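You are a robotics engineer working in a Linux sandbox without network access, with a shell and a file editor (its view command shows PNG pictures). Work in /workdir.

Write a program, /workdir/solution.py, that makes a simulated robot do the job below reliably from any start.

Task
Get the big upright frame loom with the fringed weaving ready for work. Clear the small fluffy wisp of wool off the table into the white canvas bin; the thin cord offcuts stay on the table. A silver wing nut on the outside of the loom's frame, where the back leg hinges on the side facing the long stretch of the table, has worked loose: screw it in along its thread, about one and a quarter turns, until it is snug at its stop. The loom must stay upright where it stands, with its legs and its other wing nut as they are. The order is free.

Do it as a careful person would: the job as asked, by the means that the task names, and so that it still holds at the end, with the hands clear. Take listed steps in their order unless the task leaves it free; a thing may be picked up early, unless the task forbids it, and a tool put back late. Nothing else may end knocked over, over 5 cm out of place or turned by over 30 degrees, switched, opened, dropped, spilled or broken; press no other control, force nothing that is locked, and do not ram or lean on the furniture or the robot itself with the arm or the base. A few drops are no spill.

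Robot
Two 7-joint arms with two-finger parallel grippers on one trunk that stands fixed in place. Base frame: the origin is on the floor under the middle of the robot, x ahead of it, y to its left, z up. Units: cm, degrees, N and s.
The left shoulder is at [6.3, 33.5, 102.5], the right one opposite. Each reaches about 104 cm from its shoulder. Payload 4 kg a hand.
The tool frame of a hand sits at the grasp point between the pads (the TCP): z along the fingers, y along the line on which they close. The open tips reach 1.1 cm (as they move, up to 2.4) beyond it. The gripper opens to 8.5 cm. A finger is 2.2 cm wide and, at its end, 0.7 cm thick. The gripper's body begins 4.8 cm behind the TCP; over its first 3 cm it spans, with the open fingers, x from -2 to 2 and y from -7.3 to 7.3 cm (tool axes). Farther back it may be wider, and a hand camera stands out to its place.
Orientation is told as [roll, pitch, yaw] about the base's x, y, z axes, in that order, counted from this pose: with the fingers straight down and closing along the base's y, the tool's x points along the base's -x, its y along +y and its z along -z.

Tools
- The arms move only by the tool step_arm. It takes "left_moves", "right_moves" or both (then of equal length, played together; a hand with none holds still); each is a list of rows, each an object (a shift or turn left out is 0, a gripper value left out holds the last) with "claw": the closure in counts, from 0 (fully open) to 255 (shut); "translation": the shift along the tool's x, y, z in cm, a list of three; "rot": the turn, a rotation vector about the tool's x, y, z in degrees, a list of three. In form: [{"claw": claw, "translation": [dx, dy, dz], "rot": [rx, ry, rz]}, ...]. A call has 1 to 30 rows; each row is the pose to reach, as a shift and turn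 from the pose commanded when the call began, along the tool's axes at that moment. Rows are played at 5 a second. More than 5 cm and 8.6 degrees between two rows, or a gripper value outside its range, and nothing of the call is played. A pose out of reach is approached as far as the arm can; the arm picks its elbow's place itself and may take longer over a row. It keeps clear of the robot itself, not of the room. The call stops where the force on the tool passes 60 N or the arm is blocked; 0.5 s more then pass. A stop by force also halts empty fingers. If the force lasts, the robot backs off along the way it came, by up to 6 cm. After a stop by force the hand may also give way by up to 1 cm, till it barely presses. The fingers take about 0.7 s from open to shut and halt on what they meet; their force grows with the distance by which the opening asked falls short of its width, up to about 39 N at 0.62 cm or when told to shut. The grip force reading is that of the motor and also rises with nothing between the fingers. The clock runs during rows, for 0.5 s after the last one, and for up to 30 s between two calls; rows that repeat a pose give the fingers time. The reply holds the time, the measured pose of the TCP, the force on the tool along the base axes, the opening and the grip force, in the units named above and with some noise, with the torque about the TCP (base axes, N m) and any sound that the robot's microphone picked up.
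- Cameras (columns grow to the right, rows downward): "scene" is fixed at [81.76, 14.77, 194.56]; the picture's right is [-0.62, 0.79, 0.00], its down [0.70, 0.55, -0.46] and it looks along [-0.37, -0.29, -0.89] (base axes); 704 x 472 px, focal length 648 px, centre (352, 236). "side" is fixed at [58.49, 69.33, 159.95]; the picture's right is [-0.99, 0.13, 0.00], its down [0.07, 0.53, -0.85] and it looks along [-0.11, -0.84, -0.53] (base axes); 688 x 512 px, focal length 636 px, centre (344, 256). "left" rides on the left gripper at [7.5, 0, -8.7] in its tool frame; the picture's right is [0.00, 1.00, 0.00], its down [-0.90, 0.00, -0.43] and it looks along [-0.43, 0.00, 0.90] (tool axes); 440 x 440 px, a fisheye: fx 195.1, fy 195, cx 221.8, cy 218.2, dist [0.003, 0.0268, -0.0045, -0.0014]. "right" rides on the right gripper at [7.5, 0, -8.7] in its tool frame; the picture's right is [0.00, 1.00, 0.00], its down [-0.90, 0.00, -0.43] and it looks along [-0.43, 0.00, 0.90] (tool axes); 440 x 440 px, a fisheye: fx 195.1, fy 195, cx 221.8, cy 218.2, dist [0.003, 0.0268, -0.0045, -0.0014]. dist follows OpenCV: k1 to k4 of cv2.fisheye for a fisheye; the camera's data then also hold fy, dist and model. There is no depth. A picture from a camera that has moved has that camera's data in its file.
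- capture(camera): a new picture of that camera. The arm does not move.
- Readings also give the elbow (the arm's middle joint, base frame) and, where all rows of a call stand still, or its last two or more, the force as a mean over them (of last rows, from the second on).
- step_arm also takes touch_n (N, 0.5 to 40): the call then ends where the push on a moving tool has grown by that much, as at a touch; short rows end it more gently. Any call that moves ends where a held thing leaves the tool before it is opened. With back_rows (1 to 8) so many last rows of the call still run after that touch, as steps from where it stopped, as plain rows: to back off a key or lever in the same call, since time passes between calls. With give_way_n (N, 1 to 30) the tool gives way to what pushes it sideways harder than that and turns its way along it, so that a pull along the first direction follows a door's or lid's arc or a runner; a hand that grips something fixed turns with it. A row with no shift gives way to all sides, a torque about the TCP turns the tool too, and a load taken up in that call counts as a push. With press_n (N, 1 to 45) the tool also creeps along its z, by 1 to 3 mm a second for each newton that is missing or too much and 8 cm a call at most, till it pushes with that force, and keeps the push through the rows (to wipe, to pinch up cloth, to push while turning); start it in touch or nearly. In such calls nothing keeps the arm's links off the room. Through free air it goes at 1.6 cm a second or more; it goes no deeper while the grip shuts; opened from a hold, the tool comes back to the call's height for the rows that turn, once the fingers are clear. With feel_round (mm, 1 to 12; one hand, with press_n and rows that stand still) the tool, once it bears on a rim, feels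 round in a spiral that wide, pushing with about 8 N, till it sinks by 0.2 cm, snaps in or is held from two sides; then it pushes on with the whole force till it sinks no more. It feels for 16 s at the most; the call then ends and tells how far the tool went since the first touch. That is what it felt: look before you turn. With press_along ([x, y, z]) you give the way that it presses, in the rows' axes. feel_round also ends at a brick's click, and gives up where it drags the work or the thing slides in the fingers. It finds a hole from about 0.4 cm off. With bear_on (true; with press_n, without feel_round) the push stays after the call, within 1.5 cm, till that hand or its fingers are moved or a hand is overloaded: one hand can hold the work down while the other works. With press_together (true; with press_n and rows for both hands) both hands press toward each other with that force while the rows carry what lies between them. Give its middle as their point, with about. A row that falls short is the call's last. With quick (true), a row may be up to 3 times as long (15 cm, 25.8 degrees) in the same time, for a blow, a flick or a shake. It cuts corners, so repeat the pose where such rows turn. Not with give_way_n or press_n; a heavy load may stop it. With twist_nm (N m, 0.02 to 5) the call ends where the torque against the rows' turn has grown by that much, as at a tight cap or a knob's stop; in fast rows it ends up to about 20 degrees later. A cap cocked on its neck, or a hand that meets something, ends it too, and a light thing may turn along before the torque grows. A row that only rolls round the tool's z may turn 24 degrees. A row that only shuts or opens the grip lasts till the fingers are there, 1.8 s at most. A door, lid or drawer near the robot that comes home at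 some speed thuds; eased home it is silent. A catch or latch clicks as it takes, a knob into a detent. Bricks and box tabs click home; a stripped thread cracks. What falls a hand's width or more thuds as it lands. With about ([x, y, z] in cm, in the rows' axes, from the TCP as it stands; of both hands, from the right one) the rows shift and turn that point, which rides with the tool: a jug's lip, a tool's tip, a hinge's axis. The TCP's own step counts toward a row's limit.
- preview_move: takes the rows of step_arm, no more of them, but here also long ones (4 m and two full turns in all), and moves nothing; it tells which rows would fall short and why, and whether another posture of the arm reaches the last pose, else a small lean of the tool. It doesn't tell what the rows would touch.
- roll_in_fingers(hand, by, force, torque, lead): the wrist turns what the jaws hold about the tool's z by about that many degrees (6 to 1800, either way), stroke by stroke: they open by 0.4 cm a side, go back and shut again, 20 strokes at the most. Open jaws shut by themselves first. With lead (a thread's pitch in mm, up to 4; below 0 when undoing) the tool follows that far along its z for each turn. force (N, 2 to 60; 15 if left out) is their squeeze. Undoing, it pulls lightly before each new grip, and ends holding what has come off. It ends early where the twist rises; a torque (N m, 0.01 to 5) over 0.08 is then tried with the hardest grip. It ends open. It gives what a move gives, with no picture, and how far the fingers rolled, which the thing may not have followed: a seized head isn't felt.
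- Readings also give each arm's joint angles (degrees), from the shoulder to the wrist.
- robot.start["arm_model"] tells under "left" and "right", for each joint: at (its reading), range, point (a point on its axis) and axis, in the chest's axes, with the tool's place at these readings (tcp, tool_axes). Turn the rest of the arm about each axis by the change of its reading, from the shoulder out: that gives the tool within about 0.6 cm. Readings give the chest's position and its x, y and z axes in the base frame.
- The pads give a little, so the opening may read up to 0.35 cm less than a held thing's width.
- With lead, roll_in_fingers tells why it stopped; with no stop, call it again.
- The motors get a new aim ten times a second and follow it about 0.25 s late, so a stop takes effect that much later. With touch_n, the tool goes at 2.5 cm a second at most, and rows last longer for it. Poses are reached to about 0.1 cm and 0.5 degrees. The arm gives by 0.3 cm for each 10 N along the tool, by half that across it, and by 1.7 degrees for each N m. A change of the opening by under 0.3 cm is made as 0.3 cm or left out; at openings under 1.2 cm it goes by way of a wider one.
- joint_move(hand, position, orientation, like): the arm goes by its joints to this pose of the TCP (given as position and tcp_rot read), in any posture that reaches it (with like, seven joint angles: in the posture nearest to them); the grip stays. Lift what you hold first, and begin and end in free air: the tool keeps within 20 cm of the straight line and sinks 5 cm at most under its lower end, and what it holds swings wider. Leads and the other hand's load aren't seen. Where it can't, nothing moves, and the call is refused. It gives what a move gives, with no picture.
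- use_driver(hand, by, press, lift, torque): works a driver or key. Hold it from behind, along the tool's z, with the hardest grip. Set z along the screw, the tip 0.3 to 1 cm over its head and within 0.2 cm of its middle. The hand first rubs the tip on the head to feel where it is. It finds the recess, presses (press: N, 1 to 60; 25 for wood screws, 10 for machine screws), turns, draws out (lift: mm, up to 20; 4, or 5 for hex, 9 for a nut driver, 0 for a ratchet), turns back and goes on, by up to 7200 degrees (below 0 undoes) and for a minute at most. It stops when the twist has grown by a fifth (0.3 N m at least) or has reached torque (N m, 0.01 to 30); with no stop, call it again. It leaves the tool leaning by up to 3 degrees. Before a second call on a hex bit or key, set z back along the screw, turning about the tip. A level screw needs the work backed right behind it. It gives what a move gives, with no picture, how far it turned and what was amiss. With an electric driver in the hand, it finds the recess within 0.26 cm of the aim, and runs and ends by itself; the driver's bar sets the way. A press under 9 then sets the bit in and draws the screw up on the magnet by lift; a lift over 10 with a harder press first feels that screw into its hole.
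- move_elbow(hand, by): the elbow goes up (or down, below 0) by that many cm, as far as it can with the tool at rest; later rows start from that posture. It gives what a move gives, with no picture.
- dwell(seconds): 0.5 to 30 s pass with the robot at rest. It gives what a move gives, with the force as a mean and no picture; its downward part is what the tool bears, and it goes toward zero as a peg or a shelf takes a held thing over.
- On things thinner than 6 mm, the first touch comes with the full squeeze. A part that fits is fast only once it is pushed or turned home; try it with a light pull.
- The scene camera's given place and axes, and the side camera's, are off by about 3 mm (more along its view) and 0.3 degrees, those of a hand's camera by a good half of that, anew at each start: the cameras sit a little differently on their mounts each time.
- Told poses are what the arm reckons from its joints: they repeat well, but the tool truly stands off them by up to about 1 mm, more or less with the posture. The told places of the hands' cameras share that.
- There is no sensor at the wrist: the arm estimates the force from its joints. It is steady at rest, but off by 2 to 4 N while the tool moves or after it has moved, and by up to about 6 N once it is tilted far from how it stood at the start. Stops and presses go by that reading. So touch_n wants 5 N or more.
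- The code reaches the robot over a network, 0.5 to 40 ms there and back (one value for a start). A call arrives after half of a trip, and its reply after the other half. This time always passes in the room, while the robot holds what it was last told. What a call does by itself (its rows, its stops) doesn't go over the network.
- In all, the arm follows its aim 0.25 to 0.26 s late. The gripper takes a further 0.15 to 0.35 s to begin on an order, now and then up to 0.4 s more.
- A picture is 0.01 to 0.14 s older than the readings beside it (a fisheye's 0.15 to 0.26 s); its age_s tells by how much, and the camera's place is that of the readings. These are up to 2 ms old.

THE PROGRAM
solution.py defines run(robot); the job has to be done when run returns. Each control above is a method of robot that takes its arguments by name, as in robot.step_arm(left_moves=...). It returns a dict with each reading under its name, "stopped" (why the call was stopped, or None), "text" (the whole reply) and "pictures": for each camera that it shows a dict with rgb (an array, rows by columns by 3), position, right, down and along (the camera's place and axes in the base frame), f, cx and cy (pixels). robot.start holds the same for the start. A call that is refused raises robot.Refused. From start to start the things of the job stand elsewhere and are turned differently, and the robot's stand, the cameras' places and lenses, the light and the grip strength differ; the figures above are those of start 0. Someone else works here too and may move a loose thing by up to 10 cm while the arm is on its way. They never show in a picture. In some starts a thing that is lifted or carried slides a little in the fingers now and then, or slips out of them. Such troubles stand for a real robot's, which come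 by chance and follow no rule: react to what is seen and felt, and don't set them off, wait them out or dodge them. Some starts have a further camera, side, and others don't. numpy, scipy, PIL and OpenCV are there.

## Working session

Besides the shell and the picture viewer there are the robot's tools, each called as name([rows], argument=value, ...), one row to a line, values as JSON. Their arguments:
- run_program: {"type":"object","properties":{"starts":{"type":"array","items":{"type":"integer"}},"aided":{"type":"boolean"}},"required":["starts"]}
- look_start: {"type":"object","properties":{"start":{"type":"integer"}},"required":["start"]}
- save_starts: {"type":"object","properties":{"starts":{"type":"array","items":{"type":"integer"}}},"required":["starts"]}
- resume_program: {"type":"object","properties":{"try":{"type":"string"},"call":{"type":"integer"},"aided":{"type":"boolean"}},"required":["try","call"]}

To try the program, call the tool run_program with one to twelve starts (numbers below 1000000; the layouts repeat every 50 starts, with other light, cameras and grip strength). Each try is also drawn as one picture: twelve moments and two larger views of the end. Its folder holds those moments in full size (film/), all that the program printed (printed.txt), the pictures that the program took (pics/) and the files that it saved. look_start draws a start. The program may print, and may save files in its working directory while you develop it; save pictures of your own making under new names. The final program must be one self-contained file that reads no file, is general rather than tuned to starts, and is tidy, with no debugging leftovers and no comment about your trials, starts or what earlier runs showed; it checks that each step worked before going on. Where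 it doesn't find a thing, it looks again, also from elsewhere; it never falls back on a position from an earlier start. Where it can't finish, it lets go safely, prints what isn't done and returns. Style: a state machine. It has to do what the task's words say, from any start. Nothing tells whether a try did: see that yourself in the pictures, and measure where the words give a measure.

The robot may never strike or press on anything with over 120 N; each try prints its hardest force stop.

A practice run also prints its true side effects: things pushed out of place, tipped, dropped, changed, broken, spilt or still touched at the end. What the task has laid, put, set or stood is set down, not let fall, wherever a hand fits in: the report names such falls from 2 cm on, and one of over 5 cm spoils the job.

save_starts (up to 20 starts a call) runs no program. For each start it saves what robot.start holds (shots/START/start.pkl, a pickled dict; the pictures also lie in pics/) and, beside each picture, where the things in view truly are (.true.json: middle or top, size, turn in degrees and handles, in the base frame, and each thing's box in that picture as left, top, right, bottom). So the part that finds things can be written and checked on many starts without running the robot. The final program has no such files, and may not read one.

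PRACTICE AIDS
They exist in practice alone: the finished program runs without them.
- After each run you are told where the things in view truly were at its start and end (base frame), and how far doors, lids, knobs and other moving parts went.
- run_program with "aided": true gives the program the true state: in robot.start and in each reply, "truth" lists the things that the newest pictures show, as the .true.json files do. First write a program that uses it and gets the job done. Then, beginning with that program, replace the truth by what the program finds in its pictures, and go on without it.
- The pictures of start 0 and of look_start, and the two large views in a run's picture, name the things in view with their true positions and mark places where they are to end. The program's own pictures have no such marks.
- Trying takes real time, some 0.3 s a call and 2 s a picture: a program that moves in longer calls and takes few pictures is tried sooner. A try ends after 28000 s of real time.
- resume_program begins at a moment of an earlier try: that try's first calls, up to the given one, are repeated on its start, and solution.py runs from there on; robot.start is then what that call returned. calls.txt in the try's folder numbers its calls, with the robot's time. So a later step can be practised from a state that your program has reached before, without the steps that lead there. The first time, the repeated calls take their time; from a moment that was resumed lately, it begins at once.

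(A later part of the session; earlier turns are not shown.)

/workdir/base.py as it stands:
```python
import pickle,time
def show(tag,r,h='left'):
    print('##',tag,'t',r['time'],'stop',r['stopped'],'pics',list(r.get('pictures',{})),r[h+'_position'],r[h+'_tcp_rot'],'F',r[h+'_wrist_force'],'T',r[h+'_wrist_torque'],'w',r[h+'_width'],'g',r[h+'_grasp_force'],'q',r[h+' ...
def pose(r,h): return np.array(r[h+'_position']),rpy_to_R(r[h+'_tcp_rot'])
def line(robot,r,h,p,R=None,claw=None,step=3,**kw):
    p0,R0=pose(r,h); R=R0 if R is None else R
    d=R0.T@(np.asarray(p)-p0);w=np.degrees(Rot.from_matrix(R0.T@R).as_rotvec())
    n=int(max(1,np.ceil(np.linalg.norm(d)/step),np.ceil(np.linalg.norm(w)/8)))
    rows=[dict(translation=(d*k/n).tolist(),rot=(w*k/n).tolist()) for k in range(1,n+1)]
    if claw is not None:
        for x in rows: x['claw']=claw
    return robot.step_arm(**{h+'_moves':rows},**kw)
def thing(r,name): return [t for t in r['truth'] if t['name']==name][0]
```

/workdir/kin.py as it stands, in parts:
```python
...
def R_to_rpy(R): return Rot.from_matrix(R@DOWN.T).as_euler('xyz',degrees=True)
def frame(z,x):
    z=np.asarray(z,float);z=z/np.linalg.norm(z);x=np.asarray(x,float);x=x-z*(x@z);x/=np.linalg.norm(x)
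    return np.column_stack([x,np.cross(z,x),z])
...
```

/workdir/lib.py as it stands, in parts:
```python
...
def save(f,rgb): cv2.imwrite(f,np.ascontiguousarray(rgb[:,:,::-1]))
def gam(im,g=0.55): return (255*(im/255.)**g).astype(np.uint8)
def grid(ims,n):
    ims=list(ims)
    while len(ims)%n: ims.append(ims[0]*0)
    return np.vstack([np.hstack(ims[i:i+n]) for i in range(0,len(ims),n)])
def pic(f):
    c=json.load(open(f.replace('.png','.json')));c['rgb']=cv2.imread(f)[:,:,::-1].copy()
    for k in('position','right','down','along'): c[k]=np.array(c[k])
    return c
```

run_program(starts=[0], aided=true)

```text
start 0: the program ran to its end; ended at 54 s after 40 calls; force stops 0; side effects: none; picture: runs/005_start0/film.png
truly, at the start (base frame, cm): wisp of wool middle [82.5, -30.6, 76.1], turned 70.0 degrees; left wing nut middle [56.4, -23.8, 112.8], turned to 450.0 degrees (shut 0.0, open 450.0); chunky yarn ball middle [52.2, 0.2, 91.8], turned -90.0 degrees; frame loom middle [51.8, -47.5, 102.8], turned -90.0 degrees; canvas storage bin middle [52.1, 7.8, 86.5], turned -90.0 degrees; coil of white roving middle [51.6, 4.8, 82.5], turned -90.0 degrees; left loom leg middle [64.0, -24.9, 95.0], turned to 48.0 degrees (shut 0.0, open 80.0); cotton warp spool middle [42.6, -12.3, 82.5], turned -90.0 degrees; cotton fringe cord middle [37.2, -33.1, 80.8]; cotton fringe cord middle [37.0, -31.3, 80.3]; cotton fringe cord middle [37.3, -34.0, 81.0]; cotton fringe cord middle [36.8, -29.3, 79.8]
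truly, at the end (base frame, cm): wisp of wool middle [82.5, -30.6, 76.1], turned 70.0 degrees; left wing nut middle [58.6, -24.4, 111.5], turned to 206.7 degrees (shut 0.0, open 450.0); left loom leg middle [67.4, -25.9, 94.3], turned to 56.3 degrees (shut 0.0, open 80.0); chunky yarn ball middle [52.2, 0.2, 91.8], turned -90.0 degrees; frame loom middle [52.3, -47.9, 101.9], turned -92.0 degrees; cotton warp spool middle [42.6, -12.3, 82.5], turned -90.0 degrees; cord offcut middle [57.1, -15.5, 75.4]; cord offcut middle [53.8, -16.7, 75.4]; cord offcut middle [64.1, -13.6, 75.5]; cord offcut middle [59.1, -10.2, 75.4]; cord offcut middle [61.8, -11.5, 75.3]; coil of white roving middle [51.6, 4.8, 82.5], turned -90.0 degrees; cotton fringe cord middle [36.8, -29.1, 79.9]; cotton fringe cord middle [36.9, -31.1, 80.4]; cotton fringe cord middle [37.0, -32.9, 80.9]; cotton fringe cord middle [37.1, -33.7, 81.1]
truly, parts that move: left wing nut turns from 0 (shut) to 450 (open) degrees: 450 at the start, 206.7 to 450 on the way, 206.7 at the end; left loom leg turns from 0 (shut) to 80 (open) degrees: 48 at the start, 47.6 to 56.3 on the way, 56.3 at the end
1.7, 3.6, -0.5] T [-0.43, 0.37, 0.31] w 2.89 g 0.1 q7 -23.2
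shut None [(267.1, [57.1, -24.0, 112.0]), (53.5, [65.6, -25.0, 94.6])] F [0.3, 4.5, 2.7] T [-0.39, 0.29, 0.31] w 0.21 g 33.7 q7 -22.9
turn -126 None [(238.0, [57.4, -24.2, 111.8]), (54.8, [66.1, -25.4, 94.5])] F [-0.7, 4.6, 0.0] T [-0.44, 0.33, 0.26] w 0.21 g 33.5 q7 5.6
turn -96 stopped in row 4 (left hand): the torque grew by the amount asked; the commanded pose is now the measured one [(210.2, [57.7, -24.3, 112.0]), (53.6, [66.1, -25.5, 94.6])] F [-0.6, 3.5, -0.6] T [-0.43, 0.39, 0.04] w 0.21 g 33.1 q7 33.8
time: 34.6
left_position: [56.34, -21.65, 112.19]
left_tcp_rot: [89.1, -7.8, 179.9]
left_wrist_force: [-0.6, 3.5, -0.6]
left_wrist_torque: [-0.43, 0.39, 0.04]
left_width: 0.21
left_grasp_force: 33.1
left_joint angles: [10.9, 49.8, -26.5, 79.4, -91.9, 55.2, 33.8]
left_elbow: [37.49, 27.5, 129.88]
rig
open None [(210.2, [58.0, -24.3, 111.8]), (54.8, [66.7, -25.6, 94.5])] F [-1.7, 2.2, -0.8] T [-0.49, 0.32, 0.18] w 2.81 g 0.1 q7 34.4
out None [(210.2, [58.0, -24.3, 111.8]), (54.8, [66.7, -25.6, 94.5])] F [-1.3, 1.6, 0.7] T [-0.11, 0.26, 0.25] w 2.81 g 0.0 q7 33.9
in None [(210.2, [58.0, -24.3, 111.8]), (54.8, [66.7, -25.6, 94.5])] F [-2.4, 4.4, -1.0] T [-0.33, 0.37, 0.25] w 2.81 g 0.0 q7 -23.6
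shut None [(207.4, [58.6, -24.4, 111.5]), (56.3, [67.4, -25.9, 94.4])] F [-1.4, 3.9, -0.4] T [-0.33, 0.23, 0.17] w 0.0 g 31.2 q7 -23.8
turn -126 None [(207.4, [58.6, -24.4, 111.5]), (56.3, [67.4, -25.9, 94.3])] F [-2.8, 2.8, -0.6] T [-0.57, 0.4, 0.3] w 0.0 g 31.2 q7 6.2
turn -96 None [(207.4, [58.6, -24.4, 111.5]), (56.3, [67.4, -25.9, 94.3])] F [-1.8, 1.8, -0.6] T [-0.44, 0.38, 0.24] w 0.0 g 31.5 q7 36.4
turn -66 None [(207.4, [58.6, -24.4, 111.5]), (56.3, [67.4, -25.9, 94.3])] F [-2.9, 2.8, -0.4] T [-0.41, 0.3, 0.41] w 0.0 g 31.3 q7 65.7
turn -36 None [(207.4, [58.6, -24.4, 111.5]), (56.3, [67.4, -25.9, 94.3])] F [-1.1, 4.0, 0.8] T [-0.17, 0.3, 0.12] w 0.0 g 31.6 q7 96.4
turn -6 None [(207.4, [58.6, -24.4, 111.5]), (56.3, [67.4, -25.9, 94.3])] F [-0.5, 2.7, -1.2] T [-0.58, 0.31, 0.12] w 0.0 g 31.0 q7 126.5
turn 24 None [(206.7, [58.6, -24.4, 111.5]), (56.3, [67.4, -25.9, 94.3])] F [-1.2, 2.2, 0.7] T [-0.16, 0.29, 0.23] w 0.0 g 31.1 q7 155.6
open None [(206.7, [58.6, -24.4, 111.5]), (56.3, [67.4, -25.9, 94.3])] F [-1.2, 2.1, 0.8] T [-0.15, 0.28, 0.23] w 2.81 g 0.0 q7 155.6
out None [(206.7, [58.6, -24.4, 111.5]), (56.3, [67.4, -25.9, 94.3])] F [0.4, 1.4, -0.1] T [-0.27, 0.4, -0.05] w 2.81 g 0.0 q7 156.3
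```

```bash
cd /workdir; head -14 runs/005_start0/printed.txt | cut -c1-250; python3 -c "
from lib import *
fs=sorted(glob.glob('runs/005_start0/pics/*left.png'))[1:]
save('/tmp/a.png',grid([cv2.resize(gam(pic(f)['rgb'][170:300,155:285],.7),(400,400),interpolation=cv2.INTER_CUBIC) for f in fs],4))"
```

```text
in None [(450.0, [56.4, -23.8, 112.8]), (48.0, [64.0, -24.9, 95.0])] F [-1.7, 1.8, -1.0] T [-0.41, 0.24, 0.17] w 2.89 g 0.0 q7 -23.7
shut None [(450.0, [56.4, -23.8, 112.8]), (47.9, [64.0, -24.9, 95.0])] F [-4.2, 2.7, -0.9] T [-0.34, 0.28, 0.15] w 0.88 g 38.8 q7 -23.7
turn -126 None [(429.7, [56.5, -23.8, 112.8]), (47.9, [64.1, -24.9, 95.0])] F [-6.2, 3.6, -0.7] T [-0.39, 0.37, 0.32] w 0.83 g 38.6 q7 6.4
turn -96 None [(401.4, [56.5, -23.8, 112.8]), (47.9, [64.2, -24.9, 95.0])] F [-4.3, 3.1, -1.3] T [-0.49, 0.3, 0.0] w 0.83 g 39.5 q7 35.8
turn -66 None [(372.2, [56.6, -23.8, 112.8]), (47.9, [64.2, -24.9, 95.0])] F [-3.8, 5.1, -1.3] T [-0.43, 0.24, 0.11] w 0.83 g 38.6 q7 66.7
turn -36 None [(342.4, [56.6, -23.8, 112.8]), (47.9, [64.2, -24.9, 95.0])] F [-3.0, 3.9, -1.3] T [-0.48, 0.32, 0.07] w 0.83 g 39.0 q7 96.0
turn -6 None [(314.0, [56.6, -23.8, 112.8]), (47.9, [64.2, -24.9, 95.0])] F [-2.1, 2.9, -2.1] T [-0.4, 0.29, 0.18] w 0.83 g 38.5 q7 125.6
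turn 24 None [(284.8, [56.5, -23.8, 112.8]), (47.7, [64.1, -24.9, 95.0])] F [-0.9, 6.4, -2.9] T [-0.15, 0.23, 0.13] w 0.83 g 39.3 q7 156.7
open None [(282.7, [57.9, -24.1, 112.1]), (52.5, [66.2, -25.2, 94.7])] F [-2.3, 2.7, -1.3] T [-0.46, 0.34, 0.24] w 2.89 g 0.1 q7 156.7
out None [(278.2, [57.9, -24.1, 112.1]), (52.8, [66.3, -25.2, 94.6])] F [-1.6, 3.0, 1.1] T [-0.12, 0.35, 0.3] w 2.89 g 0.0 q7 157.1
in None [(277.4, [57.9, -24.1, 112.1]), (52.8, [66.3, -25.2, 94.6])] F [-1.7, 3.6, -0.5] T [-0.43, 0.37, 0.31] w 2.89 g 0.1 q7 -23.2
shut None [(267.1, [57.1, -24.0, 112.0]), (53.5, [65.6, -25.0, 94.6])] F [0.3, 4.5, 2.7] T [-0.39, 0.29, 0.31] w 0.21 g 33.7 q7 -22.9
turn -126 None [(238.0, [57.4, -24.2, 111.8]), (54.8, [66.1, -25.4, 94.5])] F [-0.7, 4.6, 0.0] T [-0.44, 0.33, 0.26] w 0.21 g 33.5 q7 5.6
turn -96 stopped in row 4 (left hand): the torque grew by the amount asked; the commanded pose is now the measured one [(210.2, [57.7, -24.3, 112.0]), (53.6, [66.1, -25.5, 94.6])] F [-0.6, 3.5, -0.6] T [-0.43, 0.39, 0.04] w 0.21 g 33.1 q7 33.8
```

View /tmp/a.png

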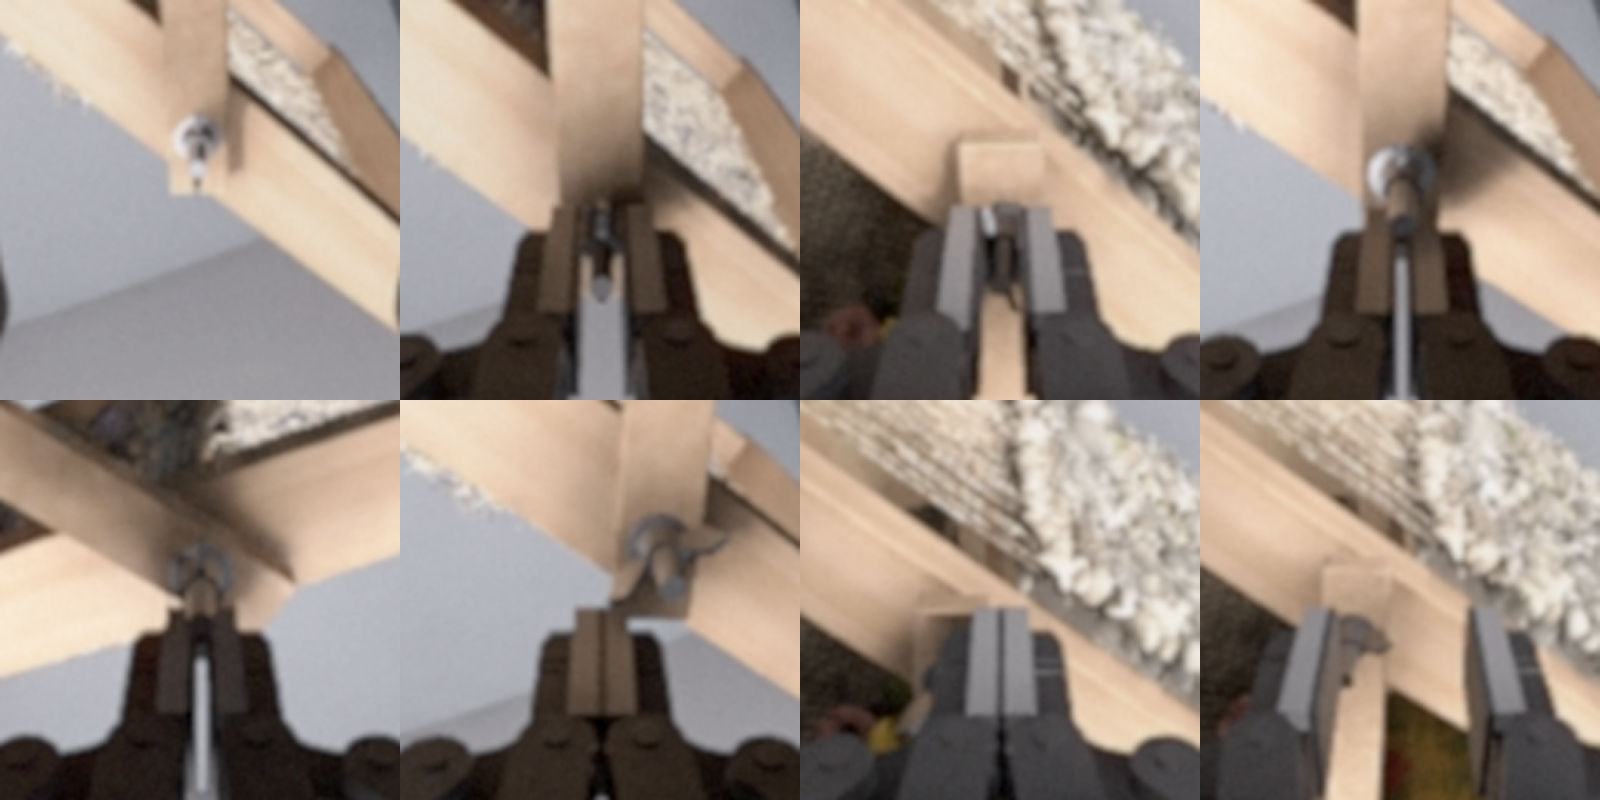

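```bash
cd /workdir; cat > nutx.py <<'E'
import warnings; warnings.simplefilter('ignore')
LOG=open('log.txt','w')
def nut(r): 
    o=[]
    for t in r['truth']:
        if 'wing nut' in t['name'] or 'leg' in t['name']: o.append((t['now'],t['centre']))
        if 'frame loom' in t['name']: o.append((t['centre'],t['yaw'],t['tilt']))
    return o
def sh(tag,r): print(tag,r['time'],(r['stopped'] or '')[:12],nut(r),'p',r['left_position'],'F',r['left_wrist_force'],'T',r['left_wrist_torque'][1],'w',r['left_width'],'g',r['left_grasp_force'],'q7',r['left_joint angles'][6],file=LOG,flush=True)
R0=frame((0,-1,0),(0,0,1))
def at(a): return R0@Rot.from_rotvec([0,0,np.radians(a)]).as_matrix()
def roll(robot,deg,step=8,**kw):
    n=int(np.ceil(abs(deg)/step))
    return robot.step_arm(left_moves=[dict(rot=[0,0,deg*k/n]) for k in range(1,n+1)],**kw)
E
cat kin.py base.py nutx.py > solution.py; cat >> solution.py <<'E'
def run(robot):
    r=robot.start
    n=np.array(thing(r,'left wing nut')['pivot'])
    r=robot.joint_move(hand='left',position=(n+[0,8,0]).tolist(),orientation=R_to_rpy(at(-156)).tolist(),like=[4,48,-28,84,-90,59,-23])
    robot.capture(camera='left')
    r=line(robot,r,'left',n+[0,5,0],at(-156),claw=190)
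    r=line(robot,r,'left',n+[0,3.1,0],at(-156),step=.5);sh('in',r)
    r=robot.dwell(seconds=2);sh('dwell',r)
    for turn in (0,0,45,45,90):
        r=robot.step_arm(left_moves=[dict(claw=255)]);sh('shut',r)
        r=robot.dwell(seconds=2);sh('dwell',r)
        if turn:
            r=roll(robot,turn);sh('turn %d'%turn,r)
            r=robot.dwell(seconds=2);sh('dwell',r)
        r=robot.step_arm(left_moves=[dict(claw=190)]);sh('open',r)
        r=robot.dwell(seconds=2);sh('dwell',r)
E
```

```text
(no output)
```

run_program(starts=[0], aided=true)

```text
start 0: the program ran to its end; ended at 69 s after 31 calls; force stops 0; side effects: wing nut left is still touched; picture: runs/006_start0/film.png
truly, at the start (base frame, cm): wisp of wool middle [82.5, -30.6, 76.1], turned 70.0 degrees; left wing nut middle [56.4, -23.8, 112.8], turned to 450.0 degrees (shut 0.0, open 450.0); chunky yarn ball middle [52.2, 0.2, 91.8], turned -90.0 degrees; frame loom middle [51.8, -47.5, 102.8], turned -90.0 degrees; canvas storage bin middle [52.1, 7.8, 86.5], turned -90.0 degrees; coil of white roving middle [51.6, 4.8, 82.5], turned -90.0 degrees; left loom leg middle [64.0, -24.9, 95.0], turned to 48.0 degrees (shut 0.0, open 80.0); cotton warp spool middle [42.6, -12.3, 82.5], turned -90.0 degrees; cotton fringe cord middle [37.2, -33.1, 80.8]; cotton fringe cord middle [37.0, -31.3, 80.3]; cotton fringe cord middle [37.3, -34.0, 81.0]; cotton fringe cord middle [36.8, -29.3, 79.8]
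truly, at the end (base frame, cm): wisp of wool middle [82.5, -30.6, 76.1], turned 70.0 degrees; left wing nut middle [55.7, -23.7, 112.6], turned to 270.1 degrees (shut 0.0, open 450.0); left loom leg middle [63.6, -24.8, 94.9], turned to 49.1 degrees (shut 0.0, open 80.0); chunky yarn ball middle [52.2, 0.2, 91.8], turned -90.0 degrees; frame loom middle [51.0, -47.5, 102.7], turned -90.0 degrees; cotton warp spool middle [42.6, -12.3, 82.5], turned -90.0 degrees; cord offcut middle [53.8, -16.7, 75.4]; cord offcut middle [57.1, -15.5, 75.4]; cord offcut middle [64.1, -13.6, 75.5]; cord offcut middle [61.8, -11.5, 75.3]; cord offcut middle [59.1, -10.2, 75.4]; cotton fringe cord middle [36.5, -33.1, 80.7]; cotton fringe cord middle [36.3, -31.3, 80.2]; cotton fringe cord middle [36.2, -29.3, 79.7]; cotton fringe cord middle [36.6, -33.9, 80.9]; coil of white roving middle [51.6, 4.8, 82.5], turned -90.0 degrees
truly, parts that move: left wing nut turns from 0 (shut) to 450 (open) degrees: 450 at the start, 270.1 to 450 on the way, 270.1 at the end; left loom leg turns from 0 (shut) to 80 (open) degrees: 48 at the start, 43.5 to 54.1 on the way, 49.1 at the end
```

```bash
cd /workdir; cat $(ls -d runs/* | tail -1)/log.txt
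```

```text
in 11.5  [(450.0, [56.4, -23.8, 112.8]), (48.0, [64.0, -24.9, 95.0]), ([51.8, -47.5, 102.8], -90.0, 0)] p [56.4, -21.18, 112.82] F [-1.8, 2.0, -0.7] T 0.22 w 2.13 g 0.0 q7 -23.6
dwell 14.0  [(450.0, [56.4, -23.8, 112.8]), (48.0, [64.0, -24.9, 95.0]), ([51.8, -47.5, 102.8], -90.0, 0)] p [56.4, -21.16, 112.84] F [-1.8, 1.9, -0.9] T 0.22 w 2.13 g 0.1 q7 -23.6
shut 16.1  [(450.0, [56.4, -23.8, 112.7]), (48.1, [64.1, -24.9, 95.0]), ([51.8, -47.5, 102.8], -90.0, 0)] p [56.36, -21.19, 112.75] F [-3.0, 0.7, -0.8] T 0.04 w 0.21 g 34.0 q7 -23.3
dwell 18.6  [(450.0, [56.4, -23.8, 112.7]), (48.1, [64.1, -24.9, 95.0]), ([51.8, -47.5, 102.8], -90.0, 0)] p [56.37, -21.19, 112.75] F [-3.2, 0.6, -0.7] T 0.04 w 0.21 g 33.7 q7 -23.3
open 20.4  [(450.0, [57.8, -23.9, 112.1]), (52.8, [66.2, -25.0, 94.6]), ([52.6, -47.5, 102.3], -91.0, 2)] p [56.41, -21.18, 112.78] F [-1.6, 1.1, -0.5] T 0.27 w 2.21 g 0.0 q7 -22.7
dwell 22.9  [(450.0, [57.8, -23.9, 112.1]), (52.8, [66.2, -25.0, 94.6]), ([52.6, -47.5, 102.3], -91.0, 2)] p [56.41, -21.18, 112.79] F [-1.6, 1.1, -0.4] T 0.28 w 2.21 g 0.1 q7 -22.7
shut 24.2  [(447.2, [57.3, -23.7, 112.1]), (52.9, [65.7, -24.8, 94.6]), ([52.3, -47.4, 102.3], -90.0, 3)] p [56.7, -21.05, 113.07] F [1.4, 4.2, 3.1] T 0.26 w 0.21 g 33.1 q7 -23.0
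dwell 26.8  [(447.3, [57.3, -23.7, 112.1]), (52.9, [65.7, -24.8, 94.6]), ([52.3, -47.4, 102.3], -90.0, 3)] p [56.7, -21.05, 113.07] F [1.4, 4.1, 3.0] T 0.26 w 0.21 g 32.7 q7 -23.0
open 28.3  [(447.4, [57.3, -23.7, 112.1]), (52.9, [65.7, -24.8, 94.6]), ([52.3, -47.4, 102.3], -90.0, 3)] p [56.7, -21.05, 113.06] F [-1.8, 2.9, -0.4] T 0.33 w 2.21 g 0.1 q7 -23.0
dwell 30.8  [(447.4, [57.3, -23.7, 112.1]), (52.9, [65.7, -24.8, 94.6]), ([52.3, -47.4, 102.3], -90.0, 3)] p [56.71, -21.05, 113.07] F [-1.8, 2.9, -0.3] T 0.34 w 2.21 g 0.0 q7 -23.0
shut 32.1  [(447.2, [57.3, -23.7, 112.1]), (52.9, [65.7, -24.8, 94.6]), ([52.3, -47.4, 102.3], -90.0, 3)] p [56.71, -21.05, 113.07] F [-1.7, 2.6, -0.3] T 0.3 w 0.21 g 33.4 q7 -23.0
dwell 34.6  [(447.4, [57.3, -23.7, 112.1]), (52.9, [65.7, -24.8, 94.6]), ([52.3, -47.4, 102.3], -90.0, 3)] p [56.71, -21.05, 113.07] F [-1.5, 2.7, -0.3] T 0.31 w 0.21 g 33.4 q7 -23.0
turn 45 36.3  [(403.8, [57.6, -23.9, 112.1]), (53.0, [66.0, -25.0, 94.6]), ([52.4, -47.6, 102.3], -90.0, 3)] p [56.47, -21.19, 112.48] F [-2.3, 4.6, -0.9] T 0.38 w 0.21 g 33.3 q7 21.2
dwell 38.9  [(403.9, [57.6, -24.0, 112.2]), (52.4, [65.8, -25.1, 94.7]), ([52.4, -47.6, 102.4], -90.0, 2)] p [56.42, -21.28, 112.63] F [-3.2, 0.3, -4.1] T 0.41 w 0.21 g 33.7 q7 20.8
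open 40.4  [(403.9, [57.8, -24.1, 111.9]), (54.1, [66.4, -25.3, 94.5]), ([52.3, -47.7, 102.2], -91.0, 3)] p [56.44, -21.28, 112.67] F [-1.8, 2.5, -0.2] T 0.36 w 2.21 g 0.1 q7 20.4
dwell 42.9  [(403.9, [57.8, -24.1, 111.9]), (54.1, [66.4, -25.3, 94.5]), ([52.3, -47.7, 102.2], -91.0, 3)] p [56.44, -21.28, 112.63] F [-1.9, 2.5, -0.1] T 0.37 w 2.21 g 0.1 q7 20.4
shut 44.2  [(403.1, [57.8, -24.1, 111.9]), (54.1, [66.4, -25.3, 94.5]), ([52.3, -47.7, 102.2], -91.0, 3)] p [56.37, -21.29, 112.43] F [-5.0, 2.4, -0.4] T 0.39 w 0.21 g 32.8 q7 20.3
dwell 46.7  [(403.5, [57.9, -24.1, 111.9]), (54.0, [66.5, -25.3, 94.5]), ([52.4, -47.7, 102.2], -91.0, 3)] p [56.44, -21.33, 112.47] F [-2.7, 0.3, -1.9] T 0.36 w 0.21 g 33.4 q7 20.2
turn 45 48.4  [(360.1, [57.8, -24.1, 113.2]), (48.0, [65.0, -25.0, 95.2]), ([52.4, -47.5, 103.0], -91.0, 2)] p [56.37, -21.3, 112.62] F [-2.3, -1.2, -1.8] T 0.4 w 0.21 g 33.1 q7 66.1
dwell 50.9  [(360.3, [57.9, -24.0, 113.3]), (47.3, [64.9, -25.0, 95.3]), ([52.3, -47.4, 103.0], -92.0, 2)] p [56.4, -21.21, 112.71] F [-2.6, 3.4, -5.9] T 0.4 w 0.21 g 33.3 q7 66.2
open 52.7  [(362.6, [58.3, -23.7, 112.2]), (51.9, [66.5, -25.1, 94.7]), ([52.6, -47.2, 102.4], -92.0, 2)] p [56.54, -21.1, 112.6] F [-0.3, 4.6, -3.5] T 0.26 w 2.24 g 2.1 q7 66.0
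dwell 55.2  [(362.6, [58.3, -23.7, 112.2]), (51.9, [66.5, -25.0, 94.7]), ([52.6, -47.2, 102.4], -92.0, 2)] p [56.52, -21.1, 112.6] F [-0.5, 4.8, -3.8] T 0.27 w 2.24 g 2.1 q7 66.0
shut 56.5  [(359.1, [57.5, -24.0, 112.9]), (49.8, [65.0, -24.8, 95.1]), ([52.2, -47.5, 102.7], -91.0, 3)] p [56.28, -21.34, 112.42] F [-2.9, 1.6, -9.9] T 0.37 w 0.21 g 33.3 q7 66.0
dwell 59.0  [(359.2, [57.5, -24.0, 112.9]), (49.8, [65.0, -24.8, 95.1]), ([52.2, -47.5, 102.7], -91.0, 3)] p [56.29, -21.35, 112.43] F [-2.7, 1.4, -10.1] T 0.38 w 0.21 g 33.6 q7 65.9
turn 90 61.9  [(270.9, [56.0, -23.8, 113.9]), (43.5, [62.3, -24.5, 95.6]), ([51.3, -47.3, 103.4], -90.0, 1)] p [56.43, -21.18, 112.75] F [-1.7, 5.0, -3.7] T 0.23 w 0.21 g 33.5 q7 156.3
dwell 64.4  [(270.8, [56.0, -23.8, 113.9]), (43.6, [62.3, -24.5, 95.6]), ([51.3, -47.3, 103.3], -90.0, 1)] p [56.45, -21.18, 112.74] F [-1.5, 4.2, -3.7] T 0.29 w 0.21 g 33.7 q7 156.3
open 66.1  [(270.1, [55.7, -23.7, 112.6]), (49.1, [63.5, -24.8, 94.9]), ([51.0, -47.5, 102.7], -90.0, 1)] p [56.52, -21.1, 112.79] F [-2.5, 5.4, -2.5] T 0.32 w 2.21 g 0.0 q7 156.3
dwell 68.6  [(270.1, [55.7, -23.7, 112.6]), (49.1, [63.6, -24.8, 94.9]), ([51.0, -47.5, 102.7], -90.0, 1)] p [56.43, -21.18, 112.7] F [-4.2, 4.1, -1.7] T 0.33 w 2.21 g 0.2 q7 156.3
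```

```bash
cd /workdir; cat kin.py base.py nutx.py > solution.py; cat >> solution.py <<'E'
def run(robot):
    r=robot.start
    n=np.array(thing(r,'left wing nut')['pivot'])
    v={36.99:0,36.51:1,35.33:2}[r['left_position'][0]]
    r=robot.joint_move(hand='left',position=(n+[0,8,0]).tolist(),orientation=R_to_rpy(at(-156)).tolist(),like=[4,48,-28,84,-90,59,-23])
    robot.capture(camera='left')
    r=line(robot,r,'left',n+[0,5,0],at(-156),claw=190)
    r=line(robot,r,'left',n+[0,[3.1,2.8,2.8][v],0],at(-156),step=.5);sh('in',r)
    seq=[[255,245,235,225,215,205,190],[255,235,225,215,205,190,255,190],[205,215,225,215,205,228,215,232,215,190]][v]
    for c in seq:
        r=robot.step_arm(left_moves=[dict(claw=c)]);sh('claw %d'%c,r)
    r=robot.dwell(seconds=2);sh('dwell',r)
    r=line(robot,r,'left',n+[0,6,0],at(-156),step=.5);sh('out',r)
    r=robot.dwell(seconds=10);sh('dwell',r)
E
```

```text
(no output)
```

run_program(starts=[0,1,2], aided=true)

```text
start 0: the program ran to its end; ended at 36 s after 14 calls; force stops 0; side effects: none; picture: runs/007_start0/film.png
truly, at the start (base frame, cm): wisp of wool middle [82.5, -30.6, 76.1], turned 70.0 degrees; left wing nut middle [56.4, -23.8, 112.8], turned to 450.0 degrees (shut 0.0, open 450.0); chunky yarn ball middle [52.2, 0.2, 91.8], turned -90.0 degrees; frame loom middle [51.8, -47.5, 102.8], turned -90.0 degrees; canvas storage bin middle [52.1, 7.8, 86.5], turned -90.0 degrees; coil of white roving middle [51.6, 4.8, 82.5], turned -90.0 degrees; left loom leg middle [64.0, -24.9, 95.0], turned to 48.0 degrees (shut 0.0, open 80.0); cotton warp spool middle [42.6, -12.3, 82.5], turned -90.0 degrees; cotton fringe cord middle [37.2, -33.1, 80.8]; cotton fringe cord middle [37.0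, -31.3, 80.3]; cotton fringe cord middle [37.3, -34.0, 81.0]; cotton fringe cord middle [36.8, -29.3, 79.8]
truly, at the end (base frame, cm): wisp of wool middle [82.5, -30.6, 76.1], turned 70.0 degrees; left wing nut middle [57.4, -23.6, 112.1], turned to 447.4 degrees (shut 0.0, open 450.0); left loom leg middle [65.9, -24.7, 94.6], turned to 52.9 degrees (shut 0.0, open 80.0); chunky yarn ball middle [52.2, 0.2, 91.8], turned -90.0 degrees; frame loom middle [52.3, -47.3, 102.3], turned -90.0 degrees; cotton warp spool middle [42.6, -12.3, 82.5], turned -90.0 degrees; cord offcut middle [57.1, -15.5, 75.4]; cord offcut middle [53.8, -16.7, 75.4]; cord offcut middle [64.1, -13.6, 75.5]; cord offcut middle [59.1, -10.2, 75.4]; coil of white roving middle [51.6, 4.8, 82.5], turned -90.0 degrees; cord offcut middle [61.8, -11.5, 75.3]; canvas storage bin middle [52.1, 7.8, 86.5], turned -90.0 degrees; cotton fringe cord middle [36.7, -29.2, 79.8]; cotton fringe cord middle [36.9, -31.2, 80.4]; cotton fringe cord middle [37.1, -32.9, 80.9]
truly, parts that move: left wing nut turns from 0 (shut) to 450 (open) degrees: 450 at the start, 447.4 to 450 on the way, 447.4 at the end; left loom leg turns from 0 (shut) to 80 (open) degrees: 48 at the start, 48 to 52.9 on the way, 52.9 at the end

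start 1: the program ran to its end; ended at 36 s after 15 calls; force stops 0; side effects: none; picture: runs/007_start1/film.png
truly, at the start (base frame, cm): wisp of wool middle [71.4, -27.3, 76.1], turned 49.0 degrees; left wing nut middle [51.4, -18.8, 112.8], turned to 450.0 degrees (shut 0.0, open 450.0); chunky yarn ball middle [47.2, 5.2, 91.8], turned -90.0 degrees; frame loom middle [46.8, -42.5, 102.8], turned -90.0 degrees; left loom leg middle [59.0, -19.9, 95.0], turned to 48.0 degrees (shut 0.0, open 80.0); canvas storage bin middle [47.1, 12.8, 86.5], turned -90.0 degrees; coil of white roving middle [46.6, 9.8, 82.5], turned -90.0 degrees; cotton warp spool middle [37.6, -7.3, 82.5], turned -90.0 degrees; cotton fringe cord middle [32.2, -28.1, 80.8]; cotton fringe cord middle [32.3, -29.0, 81.0]; cotton fringe cord middle [32.0, -26.3, 80.3]; cotton fringe cord middle [31.8, -24.3, 79.8]; cotton fringe cord middle [32.1, -31.1, 80.9]
truly, at the end (base frame, cm): wisp of wool middle [71.4, -27.3, 76.1], turned 49.0 degrees; left wing nut middle [51.9, -18.7, 112.1], turned to 449.9 degrees (shut 0.0, open 450.0); left loom leg middle [60.3, -19.7, 94.6], turned to 52.9 degrees (shut 0.0, open 80.0); chunky yarn ball middle [47.2, 5.2, 91.8], turned -90.0 degrees; frame loom middle [47.0, -42.5, 102.3], turned -90.0 degrees; cotton warp spool middle [37.6, -7.3, 82.5], turned -90.0 degrees; cord offcut middle [52.1, -10.4, 75.4]; cord offcut middle [48.8, -11.7, 75.4]; cord offcut middle [59.1, -8.6, 75.5]; cord offcut middle [54.1, -5.2, 75.4]; coil of white roving middle [46.6, 9.8, 82.5], turned -90.0 degrees; cord offcut middle [56.8, -6.5, 75.3]; canvas storage bin middle [47.1, 12.8, 86.5], turned -90.0 degrees; cotton fringe cord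 middle [31.3, -24.5, 79.8]; cotton fringe cord middle [31.5, -26.4, 80.3]; cotton fringe cord middle [31.7, -28.2, 80.9]
truly, parts that move: left wing nut turns from 0 (shut) to 450 (open) degrees: 450 at the start, 449.9 to 450 on the way, 449.9 at the end; left loom leg turns from 0 (shut) to 80 (open) degrees: 48 at the start, 47.9 to 52.9 on the way, 52.9 at the end

start 2: the program ran to its end; ended at 39 s after 17 calls; force stops 0; side effects: none; picture: runs/007_start2/film.png
truly, at the start (base frame, cm): wisp of wool middle [77.8, -23.0, 76.1], turned -5.0 degrees; left wing nut middle [56.4, -18.8, 112.8], turned to 450.0 degrees (shut 0.0, open 450.0); chunky yarn ball middle [52.2, 5.2, 91.8], turned -90.0 degrees; frame loom middle [51.8, -42.5, 102.8], turned -90.0 degrees; left loom leg middle [64.0, -19.9, 95.0], turned to 48.0 degrees (shut 0.0, open 80.0); canvas storage bin middle [52.1, 12.8, 86.5], turned -90.0 degrees; coil of white roving middle [51.6, 9.8, 82.5], turned -90.0 degrees
truly, at the end (base frame, cm): wisp of wool middle [77.8, -23.0, 76.1], turned -5.0 degrees; left wing nut middle [57.0, -18.7, 112.2], turned to 449.9 degrees (shut 0.0, open 450.0); left loom leg middle [65.4, -19.7, 94.7], turned to 52.2 degrees (shut 0.0, open 80.0); chunky yarn ball middle [52.2, 5.2, 91.8], turned -90.0 degrees; frame loom middle [52.3, -42.5, 102.4], turned -89.0 degrees; cotton warp spool middle [42.6, -7.3, 82.5], turned -90.0 degrees; cord offcut middle [53.8, -11.7, 75.4]; cord offcut middle [64.1, -8.6, 75.5]; cord offcut middle [59.1, -5.2, 75.4]; coil of white roving middle [51.6, 9.8, 82.5], turned -90.0 degrees; cord offcut middle [61.8, -6.5, 75.3]; canvas storage bin middle [52.1, 12.8, 86.5], turned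 -90.0 degrees; cotton fringe cord middle [36.6, -24.4, 79.8]; cotton fringe cord middle [36.8, -26.4, 80.3]; cotton fringe cord middle [37.0, -28.2, 80.9]; cotton fringe cord middle [37.1, -29.1, 81.0]
truly, parts that move: left wing nut turns from 0 (shut) to 450 (open) degrees: 450 at the start, 449.9 to 450 on the way, 449.9 at the end; left loom leg turns from 0 (shut) to 80 (open) degrees: 48 at the start, 48 to 52.2 on the way, 52.2 at the end
```

```bash
cd /workdir; for d in $(ls -d runs/* | tail -3); do echo $d; cat $d/log.txt; done
```

```text
runs/007_start0
in 11.5  [(450.0, [56.4, -23.8, 112.8]), (48.0, [64.0, -24.9, 95.0]), ([51.8, -47.5, 102.8], -90.0, 0)] p [56.45, -21.2, 112.87] F [-2.2, 1.9, -1.0] T 0.25 w 2.13 g 0.0 q7 -23.6
claw 255 12.9  [(450.0, [56.6, -23.8, 112.6]), (49.0, [64.4, -24.9, 94.9]), ([51.9, -47.5, 102.7], -90.0, 1)] p [56.52, -21.14, 112.63] F [0.0, 3.7, -0.4] T 0.0 w 0.21 g 33.6 q7 -23.3
claw 245 14.9  [(450.0, [56.5, -23.8, 112.7]), (48.9, [64.3, -24.8, 95.0]), ([51.9, -47.5, 102.7], -90.0, 1)] p [56.41, -21.18, 112.71] F [-1.3, 3.0, -1.8] T 0.07 w 0.21 g 14.0 q7 -23.5
claw 235 16.3  [(447.5, [57.4, -23.6, 112.1]), (52.9, [65.8, -24.7, 94.6]), ([52.3, -47.3, 102.3], -90.0, 3)] p [56.53, -21.12, 113.27] F [-0.6, 2.8, 0.9] T 0.25 w 0.68 g 0.9 q7 -23.8
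claw 225 17.5  [(447.5, [57.4, -23.6, 112.1]), (52.9, [65.8, -24.7, 94.6]), ([52.3, -47.3, 102.3], -90.0, 3)] p [56.4, -21.15, 113.2] F [-1.2, 3.5, 1.0] T 0.26 w 0.99 g 0.0 q7 -24.0
claw 215 18.7  [(447.5, [57.4, -23.6, 112.1]), (52.9, [65.8, -24.7, 94.6]), ([52.3, -47.3, 102.3], -90.0, 3)] p [56.46, -21.21, 113.13] F [-0.3, 2.0, 1.1] T 0.23 w 1.33 g 0.7 q7 -23.4
claw 205 20.6  [(447.4, [57.4, -23.6, 112.1]), (52.9, [65.8, -24.7, 94.6]), ([52.3, -47.3, 102.3], -90.0, 3)] p [56.37, -21.1, 112.84] F [-0.9, 5.1, 0.5] T 0.25 w 1.64 g 0.7 q7 -23.5
claw 190 21.6  [(447.4, [57.4, -23.6, 112.1]), (52.9, [65.9, -24.7, 94.6]), ([52.3, -47.3, 102.3], -90.0, 3)] p [56.34, -21.18, 112.91] F [-1.7, 3.0, -0.7] T 0.25 w 2.13 g 0.1 q7 -23.6
dwell 24.1  [(447.4, [57.4, -23.6, 112.1]), (52.9, [65.9, -24.7, 94.6]), ([52.3, -47.3, 102.3], -90.0, 3)] p [56.35, -21.17, 112.91] F [-1.6, 3.0, -0.6] T 0.24 w 2.13 g 0.1 q7 -23.6
out 25.8  [(447.4, [57.4, -23.6, 112.1]), (52.9, [65.9, -24.7, 94.6]), ([52.3, -47.3, 102.3], -90.0, 3)] p [56.41, -18.25, 112.77] F [-1.5, 4.2, -1.2] T 0.26 w 2.13 g 0.1 q7 -23.4
dwell 36.3  [(447.4, [57.4, -23.6, 112.1]), (52.9, [65.9, -24.7, 94.6]), ([52.3, -47.3, 102.3], -90.0, 3)] p [56.41, -18.3, 112.76] F [-1.5, 4.1, -1.1] T 0.26 w 2.13 g 0.1 q7 -23.4
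runs/007_start1
in 11.0  [(450.0, [51.4, -18.8, 112.8]), (48.0, [59.0, -19.9, 95.0]), ([46.8, -42.5, 102.8], -90.0, 0)] p [51.39, -16.5, 112.78] F [1.1, 3.4, -0.4] T 0.36 w 2.19 g 0.0 q7 -14.6
claw 255 12.1  [(450.0, [51.4, -18.8, 112.8]), (47.9, [59.0, -19.9, 95.0]), ([46.8, -42.5, 102.8], -90.0, 0)] p [51.31, -16.51, 112.73] F [-1.3, 3.5, -0.7] T 0.31 w 0.89 g 30.6 q7 -14.7
claw 235 13.3  [(450.0, [51.4, -18.8, 112.8]), (47.9, [59.0, -19.9, 95.0]), ([46.8, -42.5, 102.8], -90.0, 0)] p [51.3, -16.51, 112.73] F [-1.4, 0.7, -1.0] T 0.29 w 0.89 g 18.9 q7 -14.1
claw 225 14.7  [(450.0, [51.7, -18.8, 112.7]), (48.7, [59.5, -19.9, 94.9]), ([46.9, -42.5, 102.8], -90.0, 0)] p [51.43, -16.47, 112.8] F [0.7, 0.1, -2.3] T 0.09 w 1.05 g 0.0 q7 -14.5
claw 215 15.9  [(450.0, [52.1, -18.7, 112.3]), (51.5, [60.3, -19.8, 94.7]), ([47.3, -42.5, 102.5], -90.0, 2)] p [51.47, -16.44, 112.83] F [0.8, 0.9, -1.5] T 0.06 w 1.4 g 1.2 q7 -14.1
claw 205 17.1  [(450.0, [52.1, -18.7, 112.2]), (52.2, [60.5, -19.7, 94.7]), ([47.3, -42.4, 102.4], -90.0, 2)] p [51.39, -16.46, 112.78] F [0.1, 0.8, -1.5] T 0.14 w 1.67 g 0.2 q7 -14.8
claw 190 18.3  [(450.0, [52.1, -18.7, 112.2]), (52.2, [60.5, -19.7, 94.7]), ([47.3, -42.4, 102.4], -90.0, 2)] p [51.39, -16.46, 112.78] F [0.0, 0.8, -1.6] T 0.14 w 2.19 g 0.1 q7 -14.8
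claw 255 19.4  [(449.9, [51.9, -18.7, 112.1]), (52.9, [60.3, -19.7, 94.6]), ([47.0, -42.5, 102.3], -90.0, 3)] p [51.45, -16.43, 112.8] F [1.6, 0.7, -1.6] T 0.02 w 0.89 g 30.9 q7 -14.7
claw 190 20.5  [(449.9, [51.9, -18.7, 112.1]), (52.9, [60.3, -19.7, 94.6]), ([47.0, -42.5, 102.3], -90.0, 3)] p [51.37, -16.47, 112.8] F [0.5, 1.3, -2.6] T 0.07 w 2.19 g 0.1 q7 -14.6
dwell 23.1  [(449.9, [51.9, -18.7, 112.1]), (52.9, [60.3, -19.7, 94.6]), ([47.0, -42.5, 102.3], -90.0, 3)] p [51.38, -16.46, 112.8] F [0.5, 1.2, -2.5] T 0.07 w 2.19 g 0.0 q7 -14.6
out 25.0  [(449.9, [51.9, -18.7, 112.1]), (52.9, [60.3, -19.7, 94.6]), ([47.0, -42.5, 102.3], -90.0, 3)] p [51.45, -13.33, 112.77] F [1.4, 0.9, -2.5] T 0.12 w 2.19 g 0.0 q7 -15.0
dwell 35.5  [(449.9, [51.9, -18.7, 112.1]), (52.9, [60.3, -19.7, 94.6]), ([47.0, -42.5, 102.3], -90.0, 3)] p [51.45, -13.33, 112.76] F [1.4, 0.9, -2.6] T 0.11 w 2.19 g 0.1 q7 -15.0
runs/007_start2
in 12.1  [(450.0, [56.4, -18.8, 112.8]), (48.0, [64.0, -19.9, 95.0]), ([51.8, -42.5, 102.8], -90.0, 0)] p [56.41, -16.48, 112.82] F [1.9, 2.9, -0.3] T -0.25 w 2.12 g 0.1 q7 -23.5
claw 205 13.1  [(450.0, [56.4, -18.8, 112.8]), (48.0, [64.0, -19.9, 95.0]), ([51.8, -42.5, 102.8], -90.0, 0)] p [56.39, -16.49, 112.81] F [2.2, 1.6, -0.2] T -0.29 w 1.65 g 0.1 q7 -22.8
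claw 215 14.3  [(450.0, [56.4, -18.8, 112.8]), (48.0, [64.0, -19.9, 95.0]), ([51.8, -42.5, 102.8], -90.0, 0)] p [56.39, -16.49, 112.81] F [2.0, 1.6, 0.0] T -0.3 w 1.32 g 0.1 q7 -22.8
claw 225 15.5  [(450.0, [56.4, -18.8, 112.8]), (48.0, [64.0, -19.9, 95.0]), ([51.8, -42.5, 102.8], -90.0, 0)] p [56.34, -16.49, 112.78] F [1.1, 2.0, -0.9] T -0.33 w 1.07 g 1.0 q7 -22.9
claw 215 16.8  [(450.0, [57.1, -18.8, 112.3]), (51.1, [65.2, -19.8, 94.8]), ([52.4, -42.5, 102.5], -90.0, 2)] p [56.45, -16.45, 112.82] F [5.0, 1.5, -0.5] T -0.35 w 1.4 g 1.5 q7 -22.9
claw 205 18.0  [(450.0, [57.2, -18.7, 112.2]), (52.0, [65.5, -19.7, 94.7]), ([52.4, -42.5, 102.4], -90.0, 2)] p [56.38, -16.52, 112.83] F [4.2, 2.3, -1.3] T -0.31 w 1.73 g 0.0 q7 -23.4
claw 228 19.1  [(450.0, [57.0, -18.7, 112.2]), (52.2, [65.4, -19.7, 94.7]), ([52.3, -42.5, 102.4], -89.0, 2)] p [56.54, -16.42, 112.92] F [6.1, 2.6, 0.4] T -0.21 w 0.93 g 1.9 q7 -22.6
claw 215 20.3  [(449.9, [57.0, -18.7, 112.2]), (52.2, [65.4, -19.7, 94.7]), ([52.3, -42.5, 102.4], -89.0, 2)] p [56.38, -16.46, 112.81] F [3.2, 1.3, -0.5] T -0.21 w 1.32 g 0.1 q7 -22.8
claw 232 21.4  [(449.9, [57.0, -18.7, 112.2]), (52.2, [65.4, -19.7, 94.7]), ([52.3, -42.5, 102.4], -89.0, 2)] p [56.55, -16.42, 112.9] F [4.6, 0.8, 0.1] T -0.19 w 0.93 g 1.2 q7 -22.7
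claw 215 22.5  [(449.9, [57.0, -18.7, 112.2]), (52.2, [65.4, -19.7, 94.7]), ([52.3, -42.5, 102.4], -89.0, 2)] p [56.38, -16.47, 112.79] F [4.4, 3.0, 0.1] T -0.19 w 1.32 g 0.4 q7 -23.0
claw 190 23.7  [(449.9, [57.0, -18.7, 112.2]), (52.2, [65.4, -19.7, 94.7]), ([52.3, -42.5, 102.4], -89.0, 2)] p [56.37, -16.47, 112.79] F [3.9, 2.8, -0.4] T -0.2 w 2.12 g 0.0 q7 -23.0
dwell 26.2  [(449.9, [57.0, -18.7, 112.2]), (52.2, [65.4, -19.7, 94.7]), ([52.3, -42.5, 102.4], -89.0, 2)] p [56.38, -16.47, 112.79] F [3.9, 2.9, -0.3] T -0.19 w 2.12 g 0.0 q7 -23.0
out 28.1  [(449.9, [57.0, -18.7, 112.2]), (52.2, [65.4, -19.7, 94.7]), ([52.3, -42.5, 102.4], -89.0, 2)] p [56.39, -13.33, 112.82] F [3.6, 0.6, 0.7] T -0.3 w 2.12 g 0.1 q7 -22.6
dwell 38.6  [(449.9, [57.0, -18.7, 112.2]), (52.2, [65.4, -19.7, 94.7]), ([52.3, -42.5, 102.4], -89.0, 2)] p [56.39, -13.35, 112.82] F [3.5, 0.7, 0.9] T -0.3 w 2.12 g 0.1 q7 -22.6
```

```bash
cd /workdir; cat kin.py base.py nutx.py > solution.py; cat >> solution.py <<'E'
def arc(n,s):
    a=np.radians(s/2);b=np.radians(24)
    return n+41.4*np.array([np.sin(a)-np.sin(b),0,np.cos(a)-np.cos(b)])
def run(robot):
    r=robot.start
    n=np.array(thing(r,'left wing nut')['pivot'])
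    r=robot.joint_move(hand='left',position=(n+[0,8,0]).tolist(),orientation=R_to_rpy(at(-156)).tolist(),like=[4,48,-28,84,-90,59,-23])
    robot.capture(camera='left')
    def grip(r):
        t=thing(r,'left wing nut');p=np.array(t['pivot'])
        a=24+450-t['now']+(thing(r,'left loom leg')['now']-48)/2
        a=(a+170)%180-170
        r=line(robot,r,'left',p+[0,5,0],claw=190)
        a0=r['left_joint angles'][6]-133
        r=roll(robot,a-a0,20)
        r=line(robot,r,'left',p+[0,5,0],at(a))
        r=line(robot,r,'left',p+[0,2.75,0],at(a),step=.7)
        r=robot.step_arm(left_moves=[dict(claw=255)]);sh('shut',r)
        return r
    def release(r):
        r=robot.step_arm(left_moves=[dict(claw=160)]);r=robot.dwell(seconds=2);sh('open',r)
        return r
    for k in range(3):
        r=grip(r)
        r=line(robot,r,'left',n+[0,2.75,0],step=.3);sh('back',r)
        if k<2: r=roll(robot,180);sh('turn',r)
        else:
            r=roll(robot,70);sh('turn',r)
            for j in range(8):
                r=roll(robot,8,4);sh('turn8',r)
                if thing(r,'left wing nut')['now']<1 and j<6:
                    r=roll(robot,8,4);sh('turn8',r);r=roll(robot,8,4);sh('turn8',r);r=roll(robot,-10,4);break
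        r=release(r)
    for s in (48,46,44,42):
        r=robot.step_arm(left_moves=[dict(claw=160)])
        r=line(robot,r,'left',np.array(thing(r,'left wing nut')['pivot'])+[0,2.75,0],step=.5)
        r=robot.step_arm(left_moves=[dict(claw=255)])
        r=line(robot,r,'left',arc(n,s)+[0,2.75,0],step=.3);r=robot.dwell(seconds=2);sh('to %d'%s,r)
        r=release(r)
    r=line(robot,r,'left',pose(r,'left')[0]+[0,5,0]);r=robot.dwell(seconds=5);sh('out',r)
    robot.capture(camera='left');robot.capture(camera='scene');robot.capture(camera='side')
E
```

```text
(no output)
```

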